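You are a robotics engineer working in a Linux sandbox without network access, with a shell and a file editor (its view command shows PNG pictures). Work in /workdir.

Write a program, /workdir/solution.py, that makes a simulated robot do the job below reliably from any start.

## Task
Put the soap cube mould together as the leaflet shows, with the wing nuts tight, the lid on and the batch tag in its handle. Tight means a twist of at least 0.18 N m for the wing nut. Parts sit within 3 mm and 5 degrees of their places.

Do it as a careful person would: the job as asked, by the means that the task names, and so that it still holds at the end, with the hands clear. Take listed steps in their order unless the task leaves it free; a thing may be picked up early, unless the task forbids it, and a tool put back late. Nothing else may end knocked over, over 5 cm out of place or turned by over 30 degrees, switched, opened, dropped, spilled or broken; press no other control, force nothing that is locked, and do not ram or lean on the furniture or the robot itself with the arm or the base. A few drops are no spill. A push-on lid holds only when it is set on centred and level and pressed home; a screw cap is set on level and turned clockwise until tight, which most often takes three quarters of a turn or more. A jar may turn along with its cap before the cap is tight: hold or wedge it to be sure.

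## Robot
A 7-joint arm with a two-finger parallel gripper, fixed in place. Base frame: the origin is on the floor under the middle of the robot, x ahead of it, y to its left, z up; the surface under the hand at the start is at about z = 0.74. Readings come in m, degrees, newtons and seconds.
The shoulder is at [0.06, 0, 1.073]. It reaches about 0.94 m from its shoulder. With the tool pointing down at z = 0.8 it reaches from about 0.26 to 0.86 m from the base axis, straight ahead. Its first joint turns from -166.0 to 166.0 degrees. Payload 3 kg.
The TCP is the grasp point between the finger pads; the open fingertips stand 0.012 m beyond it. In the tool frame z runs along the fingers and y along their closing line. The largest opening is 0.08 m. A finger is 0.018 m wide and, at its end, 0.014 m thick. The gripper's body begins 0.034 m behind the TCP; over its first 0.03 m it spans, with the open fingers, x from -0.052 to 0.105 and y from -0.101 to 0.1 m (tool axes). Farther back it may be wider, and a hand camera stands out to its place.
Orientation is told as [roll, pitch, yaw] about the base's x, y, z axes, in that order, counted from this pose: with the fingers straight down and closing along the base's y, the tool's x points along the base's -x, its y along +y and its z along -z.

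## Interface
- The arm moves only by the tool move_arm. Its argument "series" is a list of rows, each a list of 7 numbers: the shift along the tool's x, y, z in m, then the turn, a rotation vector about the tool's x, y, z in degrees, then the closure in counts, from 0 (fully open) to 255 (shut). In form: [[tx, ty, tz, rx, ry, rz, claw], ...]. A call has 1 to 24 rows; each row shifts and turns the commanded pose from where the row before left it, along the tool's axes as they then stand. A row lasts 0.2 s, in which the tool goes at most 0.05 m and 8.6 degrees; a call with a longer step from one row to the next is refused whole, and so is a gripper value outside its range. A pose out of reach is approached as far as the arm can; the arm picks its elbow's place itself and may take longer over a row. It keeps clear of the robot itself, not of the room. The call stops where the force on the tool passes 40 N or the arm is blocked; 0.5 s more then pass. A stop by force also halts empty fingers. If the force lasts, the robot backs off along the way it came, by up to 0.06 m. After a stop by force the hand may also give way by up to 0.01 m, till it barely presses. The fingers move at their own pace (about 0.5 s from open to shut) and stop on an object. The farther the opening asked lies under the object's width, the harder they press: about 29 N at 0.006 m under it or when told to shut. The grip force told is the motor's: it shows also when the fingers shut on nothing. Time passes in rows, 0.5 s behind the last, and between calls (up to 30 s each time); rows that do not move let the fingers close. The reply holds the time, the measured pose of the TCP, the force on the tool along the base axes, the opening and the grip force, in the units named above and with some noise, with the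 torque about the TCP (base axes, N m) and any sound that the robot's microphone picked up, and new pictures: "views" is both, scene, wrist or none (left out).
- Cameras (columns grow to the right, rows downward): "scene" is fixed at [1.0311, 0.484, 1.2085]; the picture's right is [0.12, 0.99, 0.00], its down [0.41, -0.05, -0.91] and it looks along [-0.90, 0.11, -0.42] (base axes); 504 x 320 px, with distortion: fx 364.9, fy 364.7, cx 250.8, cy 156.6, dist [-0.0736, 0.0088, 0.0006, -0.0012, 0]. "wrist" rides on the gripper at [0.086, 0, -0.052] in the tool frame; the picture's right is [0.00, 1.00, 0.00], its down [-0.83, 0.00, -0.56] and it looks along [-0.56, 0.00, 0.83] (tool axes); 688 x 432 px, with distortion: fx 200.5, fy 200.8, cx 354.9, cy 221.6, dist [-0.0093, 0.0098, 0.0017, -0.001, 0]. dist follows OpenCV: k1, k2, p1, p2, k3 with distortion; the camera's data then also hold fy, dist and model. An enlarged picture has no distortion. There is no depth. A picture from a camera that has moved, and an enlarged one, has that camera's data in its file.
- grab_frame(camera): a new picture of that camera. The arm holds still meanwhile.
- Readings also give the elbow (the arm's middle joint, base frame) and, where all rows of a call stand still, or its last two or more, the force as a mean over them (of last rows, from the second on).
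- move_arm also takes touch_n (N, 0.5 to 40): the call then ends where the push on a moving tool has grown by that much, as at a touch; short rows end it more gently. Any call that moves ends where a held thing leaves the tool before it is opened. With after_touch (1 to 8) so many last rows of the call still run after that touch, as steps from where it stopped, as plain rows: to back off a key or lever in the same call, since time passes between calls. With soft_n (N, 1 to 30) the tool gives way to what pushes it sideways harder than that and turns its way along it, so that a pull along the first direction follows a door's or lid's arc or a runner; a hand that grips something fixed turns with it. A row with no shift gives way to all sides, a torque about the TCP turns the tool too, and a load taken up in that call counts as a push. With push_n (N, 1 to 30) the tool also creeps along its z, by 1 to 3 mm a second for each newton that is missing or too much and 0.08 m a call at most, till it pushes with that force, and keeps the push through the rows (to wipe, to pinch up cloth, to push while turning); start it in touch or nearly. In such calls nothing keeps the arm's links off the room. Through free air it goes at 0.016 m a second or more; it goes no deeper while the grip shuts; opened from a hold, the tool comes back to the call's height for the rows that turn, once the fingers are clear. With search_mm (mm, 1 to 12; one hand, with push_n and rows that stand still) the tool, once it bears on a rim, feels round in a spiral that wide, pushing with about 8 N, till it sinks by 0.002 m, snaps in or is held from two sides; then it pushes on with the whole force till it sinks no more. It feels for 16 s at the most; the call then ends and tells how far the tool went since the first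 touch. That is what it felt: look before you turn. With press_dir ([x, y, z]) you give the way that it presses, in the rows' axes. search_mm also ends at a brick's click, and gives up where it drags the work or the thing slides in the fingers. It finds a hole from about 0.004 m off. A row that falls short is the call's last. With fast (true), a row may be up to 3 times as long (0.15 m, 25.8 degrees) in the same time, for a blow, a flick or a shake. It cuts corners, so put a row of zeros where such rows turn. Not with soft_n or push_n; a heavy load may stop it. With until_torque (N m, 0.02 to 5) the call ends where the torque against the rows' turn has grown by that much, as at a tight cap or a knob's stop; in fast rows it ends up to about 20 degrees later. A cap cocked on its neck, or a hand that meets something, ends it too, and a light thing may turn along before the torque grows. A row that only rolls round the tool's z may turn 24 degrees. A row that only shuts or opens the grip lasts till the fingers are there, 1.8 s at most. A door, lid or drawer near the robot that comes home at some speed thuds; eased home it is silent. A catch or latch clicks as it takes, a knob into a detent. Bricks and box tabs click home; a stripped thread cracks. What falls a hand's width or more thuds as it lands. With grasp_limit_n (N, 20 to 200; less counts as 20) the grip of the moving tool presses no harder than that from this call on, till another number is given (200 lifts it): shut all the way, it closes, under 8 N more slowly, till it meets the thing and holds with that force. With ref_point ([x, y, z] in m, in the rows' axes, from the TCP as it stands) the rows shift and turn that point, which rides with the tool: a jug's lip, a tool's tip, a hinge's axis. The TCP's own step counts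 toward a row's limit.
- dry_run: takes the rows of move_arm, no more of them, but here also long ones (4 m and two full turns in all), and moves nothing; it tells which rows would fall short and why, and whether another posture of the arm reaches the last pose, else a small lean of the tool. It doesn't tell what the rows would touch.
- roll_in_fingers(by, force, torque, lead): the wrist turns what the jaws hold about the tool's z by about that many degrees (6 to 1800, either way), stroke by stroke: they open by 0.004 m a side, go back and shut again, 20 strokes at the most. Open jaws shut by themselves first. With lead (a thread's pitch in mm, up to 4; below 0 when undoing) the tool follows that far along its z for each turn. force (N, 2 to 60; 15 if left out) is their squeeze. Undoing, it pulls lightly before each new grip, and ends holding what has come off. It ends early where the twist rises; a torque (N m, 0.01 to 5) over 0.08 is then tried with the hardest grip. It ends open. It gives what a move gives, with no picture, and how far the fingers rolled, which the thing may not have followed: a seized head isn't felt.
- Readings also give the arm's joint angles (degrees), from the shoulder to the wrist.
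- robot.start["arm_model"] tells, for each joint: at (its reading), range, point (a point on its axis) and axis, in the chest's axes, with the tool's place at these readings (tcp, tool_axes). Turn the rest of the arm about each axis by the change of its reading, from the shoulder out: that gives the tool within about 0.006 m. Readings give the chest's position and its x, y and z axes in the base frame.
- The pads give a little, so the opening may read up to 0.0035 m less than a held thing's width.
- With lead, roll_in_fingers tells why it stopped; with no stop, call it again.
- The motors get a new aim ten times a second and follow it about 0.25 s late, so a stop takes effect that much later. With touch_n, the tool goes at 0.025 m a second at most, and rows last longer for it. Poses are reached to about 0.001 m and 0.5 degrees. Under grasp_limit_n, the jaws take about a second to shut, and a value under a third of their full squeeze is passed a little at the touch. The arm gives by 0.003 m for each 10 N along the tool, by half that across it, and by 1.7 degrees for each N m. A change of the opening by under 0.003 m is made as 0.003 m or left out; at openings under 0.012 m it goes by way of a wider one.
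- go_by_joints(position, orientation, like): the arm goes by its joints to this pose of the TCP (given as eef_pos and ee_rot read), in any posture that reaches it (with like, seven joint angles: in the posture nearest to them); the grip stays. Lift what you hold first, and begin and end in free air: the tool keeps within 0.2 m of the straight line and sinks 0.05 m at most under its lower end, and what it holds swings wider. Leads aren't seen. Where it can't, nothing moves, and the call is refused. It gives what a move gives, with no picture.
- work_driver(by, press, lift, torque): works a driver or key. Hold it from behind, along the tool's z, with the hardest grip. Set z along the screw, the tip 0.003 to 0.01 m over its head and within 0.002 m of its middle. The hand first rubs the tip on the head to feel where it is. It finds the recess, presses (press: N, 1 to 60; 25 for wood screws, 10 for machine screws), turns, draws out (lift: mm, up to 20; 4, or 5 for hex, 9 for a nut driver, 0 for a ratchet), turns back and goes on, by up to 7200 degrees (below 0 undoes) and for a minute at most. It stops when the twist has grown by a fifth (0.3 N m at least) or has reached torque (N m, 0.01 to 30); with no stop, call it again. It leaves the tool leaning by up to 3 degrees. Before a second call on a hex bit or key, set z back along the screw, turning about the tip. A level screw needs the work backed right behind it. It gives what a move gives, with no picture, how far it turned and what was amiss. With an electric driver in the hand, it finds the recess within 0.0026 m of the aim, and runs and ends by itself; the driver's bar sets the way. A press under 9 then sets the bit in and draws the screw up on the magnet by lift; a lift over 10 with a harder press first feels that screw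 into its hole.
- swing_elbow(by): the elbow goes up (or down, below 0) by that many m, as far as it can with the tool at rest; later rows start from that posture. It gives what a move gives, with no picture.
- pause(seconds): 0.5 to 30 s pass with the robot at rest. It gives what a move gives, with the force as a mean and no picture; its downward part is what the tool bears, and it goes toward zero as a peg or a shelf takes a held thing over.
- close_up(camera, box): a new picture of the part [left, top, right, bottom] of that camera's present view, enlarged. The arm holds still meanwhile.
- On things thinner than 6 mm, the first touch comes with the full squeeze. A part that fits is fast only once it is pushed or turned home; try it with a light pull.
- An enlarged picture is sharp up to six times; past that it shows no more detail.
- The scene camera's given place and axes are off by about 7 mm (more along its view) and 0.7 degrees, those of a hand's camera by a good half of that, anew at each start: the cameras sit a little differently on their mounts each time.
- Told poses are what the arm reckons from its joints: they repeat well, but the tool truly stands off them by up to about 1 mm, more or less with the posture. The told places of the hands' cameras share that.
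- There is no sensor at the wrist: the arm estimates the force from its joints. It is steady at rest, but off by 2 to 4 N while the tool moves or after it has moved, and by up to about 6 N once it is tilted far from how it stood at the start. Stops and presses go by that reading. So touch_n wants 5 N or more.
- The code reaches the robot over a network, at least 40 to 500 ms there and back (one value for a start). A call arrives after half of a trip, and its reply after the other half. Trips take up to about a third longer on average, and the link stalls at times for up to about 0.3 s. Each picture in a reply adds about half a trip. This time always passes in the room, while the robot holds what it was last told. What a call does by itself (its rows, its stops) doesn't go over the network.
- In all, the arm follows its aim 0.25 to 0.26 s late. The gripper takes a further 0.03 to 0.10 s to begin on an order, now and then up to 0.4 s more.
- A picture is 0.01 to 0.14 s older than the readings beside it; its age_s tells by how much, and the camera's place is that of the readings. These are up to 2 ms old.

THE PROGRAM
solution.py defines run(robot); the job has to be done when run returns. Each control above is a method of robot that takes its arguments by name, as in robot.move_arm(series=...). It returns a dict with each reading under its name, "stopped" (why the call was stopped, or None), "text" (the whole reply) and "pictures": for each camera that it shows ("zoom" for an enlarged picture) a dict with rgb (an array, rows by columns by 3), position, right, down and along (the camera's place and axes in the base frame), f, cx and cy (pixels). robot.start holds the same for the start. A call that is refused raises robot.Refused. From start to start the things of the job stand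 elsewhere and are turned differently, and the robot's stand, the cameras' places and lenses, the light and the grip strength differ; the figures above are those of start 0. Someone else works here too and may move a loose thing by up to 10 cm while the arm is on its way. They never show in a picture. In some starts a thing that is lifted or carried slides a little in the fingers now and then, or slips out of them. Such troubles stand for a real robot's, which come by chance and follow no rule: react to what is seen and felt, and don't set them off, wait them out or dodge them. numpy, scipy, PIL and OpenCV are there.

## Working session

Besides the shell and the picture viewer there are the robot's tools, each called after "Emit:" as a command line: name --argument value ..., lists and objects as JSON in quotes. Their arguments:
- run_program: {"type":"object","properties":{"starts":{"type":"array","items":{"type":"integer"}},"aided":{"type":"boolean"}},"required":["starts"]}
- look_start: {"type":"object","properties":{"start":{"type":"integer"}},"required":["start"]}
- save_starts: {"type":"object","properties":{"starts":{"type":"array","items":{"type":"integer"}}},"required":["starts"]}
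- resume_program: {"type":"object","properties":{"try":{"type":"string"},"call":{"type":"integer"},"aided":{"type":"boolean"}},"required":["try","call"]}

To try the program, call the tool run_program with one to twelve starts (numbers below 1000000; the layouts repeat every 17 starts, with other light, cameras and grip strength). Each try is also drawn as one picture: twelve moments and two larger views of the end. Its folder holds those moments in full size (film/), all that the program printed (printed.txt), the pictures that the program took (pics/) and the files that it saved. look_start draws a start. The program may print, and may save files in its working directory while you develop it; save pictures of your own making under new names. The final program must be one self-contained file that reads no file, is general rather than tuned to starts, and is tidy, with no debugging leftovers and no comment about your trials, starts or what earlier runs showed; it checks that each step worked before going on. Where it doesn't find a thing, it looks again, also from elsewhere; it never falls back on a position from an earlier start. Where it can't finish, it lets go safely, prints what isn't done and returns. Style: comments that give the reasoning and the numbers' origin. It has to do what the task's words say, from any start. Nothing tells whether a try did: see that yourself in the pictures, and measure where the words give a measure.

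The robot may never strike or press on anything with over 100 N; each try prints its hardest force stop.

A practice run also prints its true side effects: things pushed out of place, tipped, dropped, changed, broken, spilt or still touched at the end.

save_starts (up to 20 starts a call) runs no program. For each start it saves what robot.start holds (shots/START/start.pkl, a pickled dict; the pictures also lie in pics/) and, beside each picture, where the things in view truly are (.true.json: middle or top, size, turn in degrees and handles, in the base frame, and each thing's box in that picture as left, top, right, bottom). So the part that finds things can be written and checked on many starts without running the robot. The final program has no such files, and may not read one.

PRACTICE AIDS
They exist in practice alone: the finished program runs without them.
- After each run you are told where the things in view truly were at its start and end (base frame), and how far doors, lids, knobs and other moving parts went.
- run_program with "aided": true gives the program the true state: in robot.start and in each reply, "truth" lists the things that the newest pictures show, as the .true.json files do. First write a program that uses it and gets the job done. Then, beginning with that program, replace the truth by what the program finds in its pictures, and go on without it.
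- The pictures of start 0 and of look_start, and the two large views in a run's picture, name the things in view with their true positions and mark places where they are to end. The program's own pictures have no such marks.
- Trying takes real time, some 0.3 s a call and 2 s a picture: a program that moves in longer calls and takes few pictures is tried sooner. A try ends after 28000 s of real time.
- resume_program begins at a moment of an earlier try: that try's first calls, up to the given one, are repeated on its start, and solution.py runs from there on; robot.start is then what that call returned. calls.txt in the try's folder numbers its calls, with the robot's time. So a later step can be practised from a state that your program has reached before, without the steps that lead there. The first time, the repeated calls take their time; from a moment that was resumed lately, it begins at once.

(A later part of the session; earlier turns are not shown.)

```bash
cd /workdir && cat src/i_nuts.py
```

```text
# ----------------------------------------------------------------------------------------- wing nuts

WING_SPAN, WING_WIDEST, HUB_WIDTH = 0.033, 14.4 * MM, 16.6 * MM  # the span, its height over the foot; the hub
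PITCH = 1.25 * MM  # of an M8 thread
HAND_BODY = draw_hand(0).points[draw_hand(0).points[:, 2] < -0.03]
# The turns that the plans try, the smallest first: of a carried nut, and of the jaws against a nut.
SWINGS = (0, 30, -30, 60, -60, 90, -90, 120, -120, 150, -150, 180)
ASKEWS = (0, 10, -10, 20, -20, 30, -30, 45, -45, 60, -60, 75, -75, 90)


class NutGrasp:
    """The tool on a nut that lies any way. The jaws close on the wings' tips or across the hub, and the hand
    leans by `pitch` about their line, to the side where the nut's top leans by `tilt`.

    For the last of the arm's reach, they may come `askew` and take only the nearest 8 mm, which is mostly a wing.
    """

    def __init__(self, nut, on_hub, side, pitch, end, askew=None):
        self.on_hub, self.pitch, self.hull = on_hub, pitch, apply(nut.place, NUT_HULL)
        # Only a grasp along a line of the nut that is about level holds it as it lies.
        slopes = np.degrees(np.arcsin(np.abs(nut.place[2, :2])))
        self.level = slopes[on_hub] <= max(27, slopes.min()) and askew is None
        width, height = (HUB_WIDTH, 6 * MM) if on_hub else (WING_SPAN, WING_WIDEST)
        touched = apply(nut.place, (0, 0, height) + np.outer((-0.5, 0.5), np.eye(3)[on_hub]) * width)
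        frame = standing(touched.mean(axis=0), heading(nut.place[:3, on_hub]) + side + (askew or 0))
        across = apply(inv(frame), self.hull)[:, 1]
        self.frame, self.width = frame @ shift(y=(across.min() + across.max()) / 2), np.ptp(across)
        self.tilt = np.degrees(np.arctan2(frame[:3, 0] @ nut.place[:3, 2], nut.place[2, 2]))
        # The fingers' lowest corner goes 5 mm under what they touch, or else right to the ground.
        self.to_ground = touched[:, 2].min() - 5 * MM < self.hull[:, 2].min() and askew is None
        deepest = max(touched[:, 2].min() - 5 * MM, self.hull[:, 2].min()) - frame[2, 3]
        # Leaning pads begin at that corner. The nut goes where their middle is 3 mm over it, or 2 mm at the ground.
        slope, over = np.tan(np.radians(max(pitch, 1))), (2 if self.to_ground else 3) * MM
        beside = (min(over / slope, 2 * FINGER_SIDE) - over * slope) / 2
        self.tool = (self.frame @ shift(beside, 0, deepest) @ turn('y', pitch) @ shift(-FINGER_SIDE, 0, FINGER_END)
                     @ turn('z', end) @ DOWN)
        if askew is not None:
            sideways, _, depths = apply(inv(self.tool), self.hull).T
            nearest = depths[np.abs(sideways) < FINGER_SIDE].min(initial=1)
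            self.tool = self.tool @ shift(z=min(0, nearest + 8 * MM - FINGER_END))

    def carried(self, spot, swing, tipping):
        """The motion that tips nut and tool about the jaws' line, swings them round, and lowers them onto a spot."""
        motion = turn('z', yaw_of(self.frame) + swing) @ turn('y', tipping) @ inv(self.frame)
        corners = apply(self.tool, FINGER_CORNERS)
        return shift(*spot) @ shift(z=-apply(motion, np.r_[self.hull, corners])[:, 2].min()) @ motion


def nut_grasps(nut, askew=None):
    return [NutGrasp(nut, *choice, askew) for choice in itertools.product((0, 1), (90, -90), range(0, 51, 5), (0, 180))]


class NutFitter:
    """Stands the wing nuts up, starts them on their studs, and runs them down."""
    STROKE = 210       # degrees: half a turn, and the 30 that the open fingers need to reach the wings
    STROKE_START = -170  # the last joint's angle at the start of a stroke; it ends 80 degrees from its other stop
    PLAY = 0.009       # m by which the jaws are wider than a nut that they come down on
    TWIST = 0.4        # N m: the 0.18 asked for, and the 0.2 by which the reading wanders in a turn

    def __init__(self, arm, bench):
        self.arm, self.bench = arm, bench

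    # Taking a nut

    def fits_there(self, tool, width, nut, full_depth=False):
        """Whether the hand has room. Unless it needs the full depth, a finger may land on the mat's edge 7 mm early."""
        arm, bench, opening = self.arm, self.bench, width + self.PLAY
        return (bench.ground.headroom(apply(tool, HAND_BODY)) > 3 * MM and arm.spare_reach(tool) > 0
                and (tilt_of(tool @ DOWN) < 1 or arm.spare_reach(arm.overhead(tool)) < arm.MOST_SPARE)
                and hand_clear(tool, opening, bench.around(nut) + bench.snags)
                and hand_clear(raised(tool, (3.5 if full_depth else 8.5) * MM), opening, bench.fixtures)
                and arm.reaches(tool))

    def can_take(self, grasp, nut):
        return self.fits_there(grasp.tool, grasp.width, nut, grasp.to_ground)

    def upright_grasp(self, nut, place, grasp):
        """The tool's pose for taking a nut that stands at this place; None if the hand has no room."""
        tools = (upright(place) @ way @ grasp for way in BOTH_WAYS)
        fitting = (tool for tool in tools if self.fits_there(tool, WING_SPAN, nut, full_depth=True))
        return max(fitting, key=self.arm.wrist_room, default=None)

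    def roomy_spots(self, nut, grasp):
        """Bare spots where this grasp has room however a standing nut is turned; the roomiest come first."""
        ground = self.bench.ground
        best = np.argsort(0.1 * np.linalg.norm(ground.bare - nut.place[:3, 3], axis=1) - np.minimum(ground.room, 0.08))
        roomy = (spot for spot in ground.bare[best[::4]]
                 if all(self.upright_grasp(nut, standing(spot, yaw), grasp) is not None for yaw in range(0, 180, 30)))
        return list(itertools.islice(roomy, 16))

    def plan_righting(self, nut, spots):
        """How to take a nut with the hand leaning one way and set it on its foot leaning the other way.

        Let go at under 50 degrees, a nut falls onto its foot; 25 leaves room for error. One that lies on its
        wings, at 123 degrees, is too far over for that. It is first laid on its side, and that exactly, or it
        rocks back.
        Returns the grasp, the tool's pose for setting it down, and the spot.
        """
        def miss(grasp, back):
            left = abs(grasp.tilt - grasp.pitch - back)
            return 8 * abs(left - 92) if abs(grasp.tilt) > 108 else left

        def cost(choice):
            """A standing nut is held deepest by its hub; by the tips it follows a tipping better."""
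            grasp, back = choice
            missed, second_best = miss(grasp, back), grasp.on_hub != (tilt_of(nut.place) < 5)
            return 0.7 * missed + 9 * max(missed - 25, 0) + grasp.pitch + 0.6 * abs(back) + 10 * second_best

        grasps = [grasp for grasp in nut_grasps(nut) if grasp.level and self.can_take(grasp, nut)]
        choices = [choice for choice in itertools.product(grasps, range(-45, 51, 5)) if miss(*choice) < 42]
        for (grasp, back), spot, swing in itertools.product(sorted(choices, key=cost), spots, SWINGS):
            setting = grasp.carried(spot, swing, -grasp.pitch - back) @ grasp.tool
            if self.fits_there(setting, grasp.width, nut):
                dbg('  right nut', grasp.width * 1e3, 'tilt', grasp.tilt, 'leans', grasp.pitch, back, 'swing', swing, spot * 1e3)
                return grasp, setting, spot
        return None

    def plan_shift(self, nut, spots):
        """How to carry a nut, lying as it does, to where the hand has the room and reach to lean far over it."""
        grasps = sorted(nut_grasps(nut), key=lambda grasp: (not grasp.level, grasp.pitch))
        grasps += [grasp for askew in ASKEWS for grasp in nut_grasps(nut, askew)]
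        takings = list(itertools.islice((grasp for grasp in grasps if self.can_take(grasp, nut)), 4))
        leaning = [grasp for grasp in grasps[::-1] if grasp.level and grasp.tilt > 0 and grasp.pitch >= 35]
        for then, spot, swing, grasp in itertools.product(leaning, spots, SWINGS, takings):
            carried = grasp.carried(spot, swing, 0)
            # The nut may settle 10 degrees off.
            later = [shift(*spot) @ turn('z', off) @ shift(*-spot) @ carried @ then.tool for off in (-10, 10)]
            if (all(self.fits_there(tool, then.width, nut) for tool in later)
                    and self.fits_there(carried @ grasp.tool, grasp.width, nut)):
                dbg('  shift nut', grasp.width * 1e3, 'tilt', grasp.tilt, 'leans', grasp.pitch, 'then', then.pitch, 'swing', swing, spot * 1e3)
                return grasp, carried @ grasp.tool, spot
        return None

    def grip(self, nut, tool, width, to_ground=False):
        """Comes down on a nut until the fingers are there or meet the ground, and lifts it."""
        arm = self.arm
        arm.travel(raised(tool, 0.05), tool)
        arm.jaws(0.06)
        level = standing(apply(nut.place, NUT_MIDDLE[:3, 3]), 0)
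        slide = Freedom([nut], (0.002, 0.002, 0, 0, 0, 3), (0.004, 0.004, 0, 0, 0, 8), level)
        fit = Fit([arm.look(level[:3, 3] + 0.03 * np.r_[np.eye(3), -np.eye(3)])], [slide], self.bench.around(nut))
        dbg('  over nut', mmdeg(slide.step), fit.support)
        if fit.support < 0.5:
            raise Trouble('a wing nut is not where it was')
        tool = slide.motion @ tool
        arm.jaws(width + self.PLAY)
        if arm.move(raised(tool, 0.025)):
            raise Trouble('the hand met something over a wing nut')
        if not arm.move(raised(tool, 0.005), speed=0.025, touch_n=6):
            arm.move(raised(tool, -2 * MM * to_ground), speed=0.006, touch_n=5.5)
        dbg('  at nut', mmdeg(to_step(inv(tool) @ arm.tool)), arm.force)
        if to_ground and arm.tool[2, 3] > tool[2, 3] + 4 * MM:
            self.bench.note_snag(tool, width + self.PLAY)
            raise Trouble('the fingers met something beside a wing nut')
        arm.grip(width + self.PLAY)
        self.bench.loose.remove(nut)
        arm.move(raised(arm.aim, 0.025), speed=0.04)
        dbg('  lifted', arm.opening * 1e3, arm.force)
        if arm.opening < MM:
            raise Trouble('the fingers missed the wing nut')

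    def move(self, nut, grasp, setting, spot):
        arm = self.arm
        self.grip(nut, grasp.tool, grasp.width, grasp.to_ground)
        arm.travel(raised(setting, 0.02), setting)
        if not arm.move(raised(setting, 0.004), speed=0.025, touch_n=6):
            arm.move(raised(setting, -0.003), speed=0.006, touch_n=5)
        dbg('  set down', mmdeg(to_step(inv(setting) @ arm.tool)), arm.force)
        arm.release()
        arm.move(raised(arm.aim, 0.03), speed=0.06)
        nut = self.bench.measure_nut(spot)
        if nut is None:
            raise Trouble('a wing nut is not where it was set down')
        self.bench.loose.append(nut)

    def take(self, grasp):
        """Lifts a nut that stands on its foot with this grasp; if there is none, one is first set down that way."""
        bench = self.bench
        for _ in range(6):
            nuts = sorted((part for part in bench.loose if part.shape is NUT), key=lambda nut: tilt_of(nut.place))
            for nut in nuts:
                tool = self.upright_grasp(nut, nut.place, grasp) if tilt_of(nut.place) < 5 else None
                if tool is not None:
                    return self.grip(nut, tool, WING_SPAN)
            plans = ((nut, planner(nut, self.roomy_spots(nut, grasp)))
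                     for planner in (self.plan_righting, self.plan_shift) for nut in nuts)
            nut, plan = next(((nut, plan) for nut, plan in plans if plan), (None, None))
            if nut is None:
                raise Trouble('the hand finds no room at a wing nut' if nuts else 'no wing nut was found')
            self.move(nut, *plan)
        raise Trouble('a wing nut would not stand')

    # On the stud

    def plan_start(self, stud):
        """The grasp on the wings' tips, and the yaws through which it can turn the nut on this stud.

        At the end of its reach the hand has to lean outward, which leaves less of a turn.
        """
        yaws = self.arm.bearing(stud[:3, 3]) - np.arange(self.STROKE_START, 100, 6)
        for pitch in (0, 8, 12, 16, 20):
            # The tips lie as deep on the pads as leaves 2 mm between the fingers and the ground.
            grasp = shift(z=WING_WIDEST) @ turn('y', -pitch) @ shift(z=pitch / 8 * MM) @ DOWN
            reached = [yaw for yaw in yaws if self.arm.reaches(standing(stud[:3, 3], yaw) @ shift(z=0.008) @ grasp)]
            if len(reached) > 16:
                return turn('z', -90) @ grasp, reached[0] + 90, reached[-1] + 90
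        raise Trouble('a stud is out of reach')

    def start(self, seat):
        """Sets a nut on its stud and turns it in the grip till the thread has taken."""
        arm, bench = self.arm, self.bench
        grasp, first, last = self.plan_start(bench.base @ seat.place)
        dbg('===== nut', seat.place[:2, 3], 'pitch', tilt_of(grasp @ DOWN), 'yaws', first, last, 't', arm.reply['t'])
        self.take(grasp)
        if not arm.holds(WING_SPAN):
            raise Trouble('the fingers missed the tips of the wings')
        in_hand = inv(grasp)

        def tool_over(base, height, yaw):
            return standing(apply(base @ seat.place, (0, 0, height)), yaw) @ inv(in_hand)

        # It is carried round the mould, out of whose cells the fingers couldn't get it.
        over = tool_over(bench.base, seat.entry + 0.008, first)
        corner = apply(bench.base, (np.copysign(0.2, seat.place[0, 3]), -0.14, 0.1))
        with contextlib.suppress(Trouble):
            arm.travel(arm.overhead(tool_pose(corner, first - 90 + arm.bearing(corner) - arm.bearing(over[:3, 3]))))
        base, in_hand = bench.bring(NUT, in_hand, inv(bench.base) @ over @ in_hand)
        dbg('  in hand', mmdeg(to_step(grasp @ in_hand)))
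        if tilt_of(arm.tool @ in_hand) > 8:
            raise Trouble('a wing nut has swivelled in the fingers')
        if not arm.move(tool_over(base, seat.entry + 0.003, first), speed=0.025, touch_n=10, rest=1):
            arm.move(tool_over(base, seat.entry - 0.005, first), speed=0.006, touch_n=6)
        dbg('  on stud', mmdeg(to_step(inv(standing((base @ seat.place)[:3, 3], first)) @ arm.tool @ in_hand)), arm.force)
        height = (inv(base @ seat.place) @ arm.tool @ in_hand)[2, 3]
        # It meets the stud's tip within 2 mm of where that is expected, unless it isn't held as it seems to be.
        if abs(height - seat.entry) > 0.004:
            raise Trouble('a wing nut has not met its stud')
        lead = PITCH * (first - last) / 360
        arm.move(tool_over(base, height - 0.0005, first))
        arm.follow([tool_over(base, height - 0.0005 - lead * part, first + part * (last - first))
                    for part in np.linspace(0, 1, round((first - last) / 7))[1:]], rest=1)
        dbg('  turned ', mmdeg(to_step(inv(standing((base @ seat.place)[:3, 3], last)) @ arm.tool @ in_hand)), arm.force, arm.torque)
        arm.release()
        arm.move(arm.within_reach(raised(arm.aim, 0.03)), speed=0.08)

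    def run_down(self, stud, wings, height):
        """Drives the nut with the open fingers astride its hub, as with a key. True once it takes the full twist."""
        arm = self.arm
        bearing = arm.bearing(stud)

        def tool(height, yaw, lean):
            """The tool leans about the height at which it meets the wings."""
            frame = standing(stud + (0, 0, WING_WIDEST), bearing) @ turn('y', -lean)
            return frame @ standing((0, 0, height - WING_WIDEST), yaw - bearing) @ DOWN

        # Down, the fingers end over the seated hub; up, they clear the wings of a nut that has just taken.
        down, up = HUB_HEIGHT * MM + FINGER_END, 0.046
        lean = next((lean for lean in range(15) if arm.reaches(tool(down, bearing, lean))), 15)
        last = bearing - self.STROKE_START - self.STROKE
        yaw = last + 50 + (wings - last - 50) % 180
        arm.travel(tool(up, yaw, lean))
        arm.jaws(HUB_WIDTH + 0.0034)
        tight, free_strokes = False, (height - 1.5 * MM) / (PITCH / 2)
        for stroke in range(16):
            if arm.move(tool(down, yaw, lean), speed=0.025, touch_n=8):
                break
            # A stop takes effect 0.25 s late, so the strokes that may meet the bar go slowly.
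            if arm.roll(yaw - last, pace=23.5 if stroke < free_strokes else 4, until_torque=self.TWIST):
                # A stop at speed can be a jolt: the twist is tried again slowly, from clear of the wings.
                arm.roll(-10)
                dbg('  free', arm.torque, tool_yaw(arm.tool))
                tight = 'torque' in (arm.roll(36, pace=1.5, until_torque=self.TWIST) or '')
                dbg('  tight', tight, 'stroke', stroke, 'lean', lean, arm.torque, arm.force, tool_yaw(arm.tool), arm.opening * 1e3)
                break
            yaw = last + self.STROKE
            arm.move(tool(down, last + 5, lean), tool(up, last + 5, lean))
            arm.roll(5 - self.STROKE, rest=1)
        arm.move(arm.aim @ turn('z', -8), arm.aim @ turn('z', -8) @ shift(z=-0.03))
        return tight

    def see_on_stud(self, seat):
        stud = (self.bench.base @ seat.place)[:3, 3]
        nut = self.bench.measure_nut(stud + NUT_MIDDLE[:3, 3], stud[2] + np.array([0, 0.004, 0.008]))
        return nut if nut is not None and np.linalg.norm(nut.place[:2, 3] - stud[:2]) < 0.008 else None

    def put_in(self, seat, again):
        """On a second try the stud is looked at first: it may have its nut already."""
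        bench = self.bench
        if not again or self.see_on_stud(seat) is None:
            if again or not any(part.shape is NUT for part in bench.loose):
                bench.survey(with_nuts=True)
            self.start(seat)
        tight = False
        for _ in range(5):
            nut, stud = self.see_on_stud(seat), (bench.base @ seat.place)[:3, 3]
            if nut is None:
                raise Trouble('a wing nut has come off its stud')
            # The camera puts a seated nut 0.8 mm high.
            height = nut.place[2, 3] - stud[2] - 0.8 * MM
            if tight and height < MM:
                place = standing(seat.place[:3, 3], yaw_of(inv(bench.base) @ nut.place))
                bench.built.append(Part(NUT, place, seat.place))
                return
            tight = self.run_down(np.r_[nut.place[:2, 3], stud[2]], yaw_of(nut.place), height)
        raise Trouble('a wing nut would not come tight')
```

```bash
cd /workdir && cat src/d_arm.py
```

```text
# ---------------------------------------------------------------------------------------- the arm

class Trouble(Exception):
    """A step that didn't work."""


def tool_pose(position, yaw):
    """The tool pointing straight down; its hand camera then looks along `yaw`."""
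    return standing(position, yaw) @ DOWN


def tool_yaw(tool):
    return yaw_of(tool @ DOWN)


class Arm:
    """Motion in the base frame, and the cameras' pictures as views."""
    ROW_SHIFT, ROW_TURN = 0.045, 8.0  # a little under what a row may do
    WIDEST = 0.08
    FELL_SHORT = 'a row fell short'
    # From the arm's model: shoulder to wrist at full stretch, wrist to the last axis, and along that to the TCP.
    STRETCH, WRIST_OFFSET, HAND_LENGTH = 0.7194, 0.088, 0.207
    EASY_SPARE = 0.15  # the spare reach about midway between the robot's body and full stretch
    MOST_SPARE = 0.44  # with more, the elbow is bent by over 160 degrees and the wrist comes near that body
    # A held wall hangs 50 mm under the TCP and a move by joints may sink 50 mm; the studs are 97 mm high.
    TRAVEL_HEIGHT = TABLE + 0.21
    # The mast on the robot's stand, and a way for the hand that keeps 25 mm off it: behind it, then over the shoulder.
    MAST = (-0.17, 0.175)
    ROUND_MAST = ((-0.28, 0.33, 1.1), (-0.28, 0.2, 1.12), (-0.28, 0.1, 1.2), (-0.23, 0.01, 1.25), (-0.12, 0.01, 1.25),
                  (0, 0.08, 1.25), (0.1, 0.3, 1.2))

    def __init__(self, robot):
        self.robot, self.claw, self.load = robot, 0, None
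        self.barred = []  # poses to which the arm found no way
        self.surroundings = []  # known once the base is
        self._read(robot.start)
        self.aim = self.tool  # the commanded pose, from which the rows count
        self.model = {name: np.array(entry) for name, entry in robot.start['arm_model'].items()
                      if name in ('at', 'range', 'point', 'axis', 'tcp', 'tool_axes')}
        self.chest = pose(robot.start['chest position'], np.array(robot.start['chest axes']).T)
        self.shoulder = apply(self.chest, self.model['point'][0])
        self.wrist_range = self.model['range'][6]
        self.lenses = robot.start['pictures']
        self.told_mount = inv(self.tool) @ told_camera(self.lenses['wrist'])
        # The hand camera in the tool's frame and the scene camera in the base frame; both are calibrated later.
        self.mount, self.room_camera = self.told_mount, told_camera(self.lenses['scene'])

    def _read(self, reply):
        self.tool = pose(reply['eef_pos'], Rotation.from_euler('xyz', reply['ee_rot'], degrees=True).as_matrix()) @ DOWN
        self.opening = reply['gripper_width']
        stopped = reply['stopped'] or (self.FELL_SHORT if 'out of reach' in reply['text'] else None)
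        if stopped:
            dbg('   stopped:', stopped[:70], self.force, self.torque, self.opening * 1e3)
            self.aim = self.tool
        return stopped

    def call(self, control, **arguments):
        try:
            return getattr(self.robot, control)(**arguments)
        except self.robot.Refused as refusal:
            raise Trouble(f'{control} was refused: {refusal}') from None

    # What the arm can reach

    def spare_reach(self, tool):
        """How far the arm is from its full stretch; below zero the pose is out of reach."""
        to_last_joint = tool[:3, 3] - self.HAND_LENGTH * tool[:3, 2] - self.shoulder
        along = to_last_joint @ tool[:3, 2]
        across = np.sqrt(to_last_joint @ to_last_joint - along ** 2)
        return self.STRETCH - np.hypot(along, across - self.WRIST_OFFSET)

    def bearing(self, point):
        return heading(point - self.shoulder)

    def wrist_angle(self, tool):
        """The last joint's angle with the elbow straight up, within the turn that centres on its range."""
        middle = np.mean(self.wrist_range)
        return middle + wrap(self.bearing(tool[:3, 3]) - tool_yaw(tool) - middle)

    def wrist_room(self, tool):
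        """Degrees that the last joint has left to its nearer stop."""
        angle = self.wrist_angle(tool)
        return min(angle - self.wrist_range[0], self.wrist_range[1] - angle)

    def tool_at(self, joints):
        model, chain = self.model, self.chest
        turns = Rotation.from_rotvec(unit(model['axis']) * (joints - model['at'])[:, None], degrees=True).as_matrix()
        for point, rotation in zip(model['point'], turns):
            chain = chain @ pose(point - rotation @ point, rotation)
        return chain @ pose(model['tcp'], model['tool_axes'].T)

    def posture(self, tool):
        """Joint angles with the elbow up that suit a pose; None if there are none.

        Under a tool that leans far the joints keep 15 degrees off their stops, and neither the elbow nor the
        forearm is turned over: between such postures the arm often has no way.
        """
        usual = np.array([self.bearing(tool[:3, 3]), 25, 0, 105, 0, 50, self.wrist_angle(tool)])
        if tilt_of(tool @ DOWN) < 28:
            return usual if self.wrist_room(tool) > 6 else None
        low, high = (self.model['range'] + (15, -15)).T
        high[1] += 13  # at full stretch the upper arm comes down close to its stop
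        low[[2, 4]], high[[2, 4]] = (-10, -75), (10, 75)
        if abs(tool[2, 1]) > 0.95:
            # Only at the table's edge does the tool lie on its side, with the forearm a quarter turned.
            usual, high[4] = np.array([usual[0] - 20, 67, 8, 87, 106, 74, -67]), 120

        def misfits(joints):
            return to_step(inv(tool) @ self.tool_at(joints)) / np.repeat((MM, 0.2), 3)

        result = least_squares(misfits, np.clip(usual, low + 1, high - 1), bounds=(low, high), max_nfev=30)
        return result.x if np.abs(result.fun).max() < 1 else None

    def has_room(self, tool):
        """Whether the open hand keeps off the surroundings, and the wrist too, whose offset is on the robot's side."""
        hand, wrist = draw_hand(round(self.WIDEST / MM)).points[::3], [(0, 0, -self.HAND_LENGTH)]
        return all(part.gaps(apply(tool, hand)).min() > 0 and part.gaps(apply(tool, wrist)).min() > 0.09
                   for part in self.surroundings)

    def reaches(self, tool):
        """The arm stops 0.6 mm short of full stretch, and a closer look can move a part by 2 mm."""
        barred = any(np.linalg.norm((tool - other)[:2, 3]) < 0.06 and abs(wrap(tool_yaw(tool) - tool_yaw(other))) < 60
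                     for other in self.barred)
        return (not barred and self.spare_reach(tool) > 2.5 * MM and self.has_room(tool)
                and self.posture(tool) is not None)

    def within_reach(self, tool):
        """The pose, drawn in towards the shoulder as far as that is needed."""
        inward = turn('z', self.bearing(tool[:3, 3]))[:3, 0] * -MM
        while self.spare_reach(tool) < 2 * MM:
            tool = shift(*inward) @ tool
        return tool

    def overhead(self, tool):
        """The pose at the height for travel, which is more if the hand's 0.2 m of width hang down."""
        return self.within_reach(raised(tool, max(0.0, self.TRAVEL_HEIGHT + 0.1 * abs(tool[2, 1]) - tool[2, 3])))

    # Motion

    def unhook(self):
        """The arm can begin with the mast in the hollow of its forearm, 90 mm from the wrist. No move by joints
        leads out of that. The way round is slow and ends at a touch, as the room may be close behind the stand."""
        hollow = apply(self.chest, self.model['point'][4] - 0.09 * self.model['axis'][4])
        if np.linalg.norm(hollow[:2] - self.MAST) < 0.085:
            if self.move(*(tool_pose(point, 0) for point in self.ROUND_MAST), speed=0.1, touch_n=15):
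                raise Trouble('the arm did not get round its mast')

    def fly(self, target, like):
        """A move through free air, by the joints.

        The mast on the robot's stand can be in the way of the usual posture; then any will do. Where none
        does, later plans keep off that pose.
        """
        orientation = Rotation.from_matrix((target @ DOWN)[:3, :3]).as_euler('xyz', degrees=True).tolist()
        for posture in ({'like': [float(angle) for angle in like]}, {}):
            with contextlib.suppress(Trouble):
                reply = self.call('go_by_joints', position=target[:3, 3].tolist(), orientation=orientation, **posture)
                self.aim = target
                return self._read(reply)
        self.barred.append(target)
        raise Trouble('the arm found no way to a pose')

    def rows(self, steps, **options):
        """Runs steps that count in the tool's own frame. Returns why the arm stopped, if it did."""
        for first in range(0, len(steps), 24):
            batch = steps[first:first + 24]
            reply = self.call('move_arm', series=[[*map(float, step), self.claw] for step in batch], **options)
            for step in batch:
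                self.aim = self.aim @ from_step(step)
            stopped = self._read(reply)
            if stopped:
                return stopped
        return None

    def follow(self, path, rest=0, **options):
        """One row for each pose. Rows of rest at the end let the arm settle from 0.7 mm to 0.3 mm."""
        steps = [to_step(inv(a) @ b) for a, b in zip([self.aim, *path], path)]
        return self.rows(steps + [np.zeros(6)] * rest, **options)

    def move(self, *targets, speed=0.15, **options):
        """Straight moves from one target to the next."""
        path = [self.aim]
        for target in targets:
            start, whole = path[-1], to_step(inv(path[-1]) @ target)
            count = int(max(1, np.ceil(np.linalg.norm(whole[:3]) / min(self.ROW_SHIFT, 0.2 * speed)),
                            np.ceil(np.linalg.norm(whole[3:]) / self.ROW_TURN)))
            path += [start @ from_step(whole * (k + 1) / count) for k in range(count)]
        return self.follow(path[1:], **options)

    def roll(self, degrees, pace=23.5, rest=0, **options):
        """Turns about the tool's own axis, clockwise from above, by `pace` degrees a row at the most."""
        count = int(np.ceil(abs(degrees) / pace))
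        return self.rows([np.r_[np.zeros(5), degrees / count]] * count + [np.zeros(6)] * rest, **options)

    def rise(self):
        above = self.overhead(self.aim)
        return self.move(above) if above[2, 3] > self.aim[2, 3] + 0.005 else None

    def travel(self, target, then=None):
        """Up, across and down to a pose in free air, in a posture that suits the pose that is to follow."""
        like = self.posture(target if then is None else then)
        if like is None or not self.has_room(target):
            raise Trouble('the hand has no room for a pose')
        stopped = self.rise() or self.fly(self.overhead(target), like) or self.move(target, rest=1)
        if stopped == self.FELL_SHORT:
            self.barred.append(target)
        if stopped:
            raise Trouble(f'the arm was stopped on its way: {stopped}')

    def jaws(self, opening, **options):
        self.claw = int(np.clip(round(255 * (1 - opening / self.WIDEST)), 0, 255))
        self.rows([np.zeros(6)], **options)

    def grip(self, opening, gently=False):
        """Shuts the jaws, and keeps in mind where the load came from and how wide they were."""
        self.jaws(0, grasp_limit_n=20 if gently else 200)
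        self.load = self.aim, opening

    def release(self):
        _, opening = self.load
        self.load = None
        self.jaws(opening)

    def holds(self, width, slack=0.0):
        """The pads give, so the opening may read 3.5 mm under the width."""
        return max(width - 3.5 * MM - slack, 0.5 * MM) < self.opening < width + 2 * MM + slack

    # Pictures

    def _picture(self, name, camera, points):
        """A picture, enlarged as far as it still shows these points (six times at the most)."""
        whole = View(self.lenses[name], camera)
        pixels = np.clip(whole.project(points), 0, whole.extent)
        low, high = pixels.min(axis=0), pixels.max(axis=0)
        half = whole.extent / 2 * np.clip(np.max((high - low + 12) / whole.extent), 1 / 6, 1)
        middle = np.clip((low + high) / 2, half, whole.extent - half)
        return self.call('close_up', camera=name, box=np.r_[middle - half, middle + half].tolist())['pictures']['zoom']

    def look(self, points):
        picture = self._picture('wrist', self.tool @ self.mount, points)
        tool = told_camera(picture) @ inv(self.told_mount)
        return View(picture, tool @ self.mount, tool, self.opening)

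    def look_from_room(self, points):
        return View(self._picture('scene', self.room_camera, points), self.room_camera, self.tool, self.opening)

    def viewpoint(self, point, yaw, away, lean=0.0, slant=20.0):
        """The tool's pose from which the hand camera sees a point `slant` degrees ahead of straight down.

        Where the hand has no room, it is up to 0.2 m nearer to the robot; the camera's view is wide enough for that.
        """
        tool = turn('z', yaw) @ turn('y', lean) @ DOWN
        sight = (turn('z', yaw) @ turn('y', -slant))[:3, :3] @ (0, 0, -away)
        tool = self.within_reach(shift(*(point - sight - tool[:3, :3] @ self.mount[:3, 3])) @ tool)
        outward = turn('z', self.bearing(tool[:3, 3]))[:3, 0]
        return next(filter(self.has_room, (shift(*-back * outward) @ tool for back in np.linspace(0, 0.2, 21))), tool)
```

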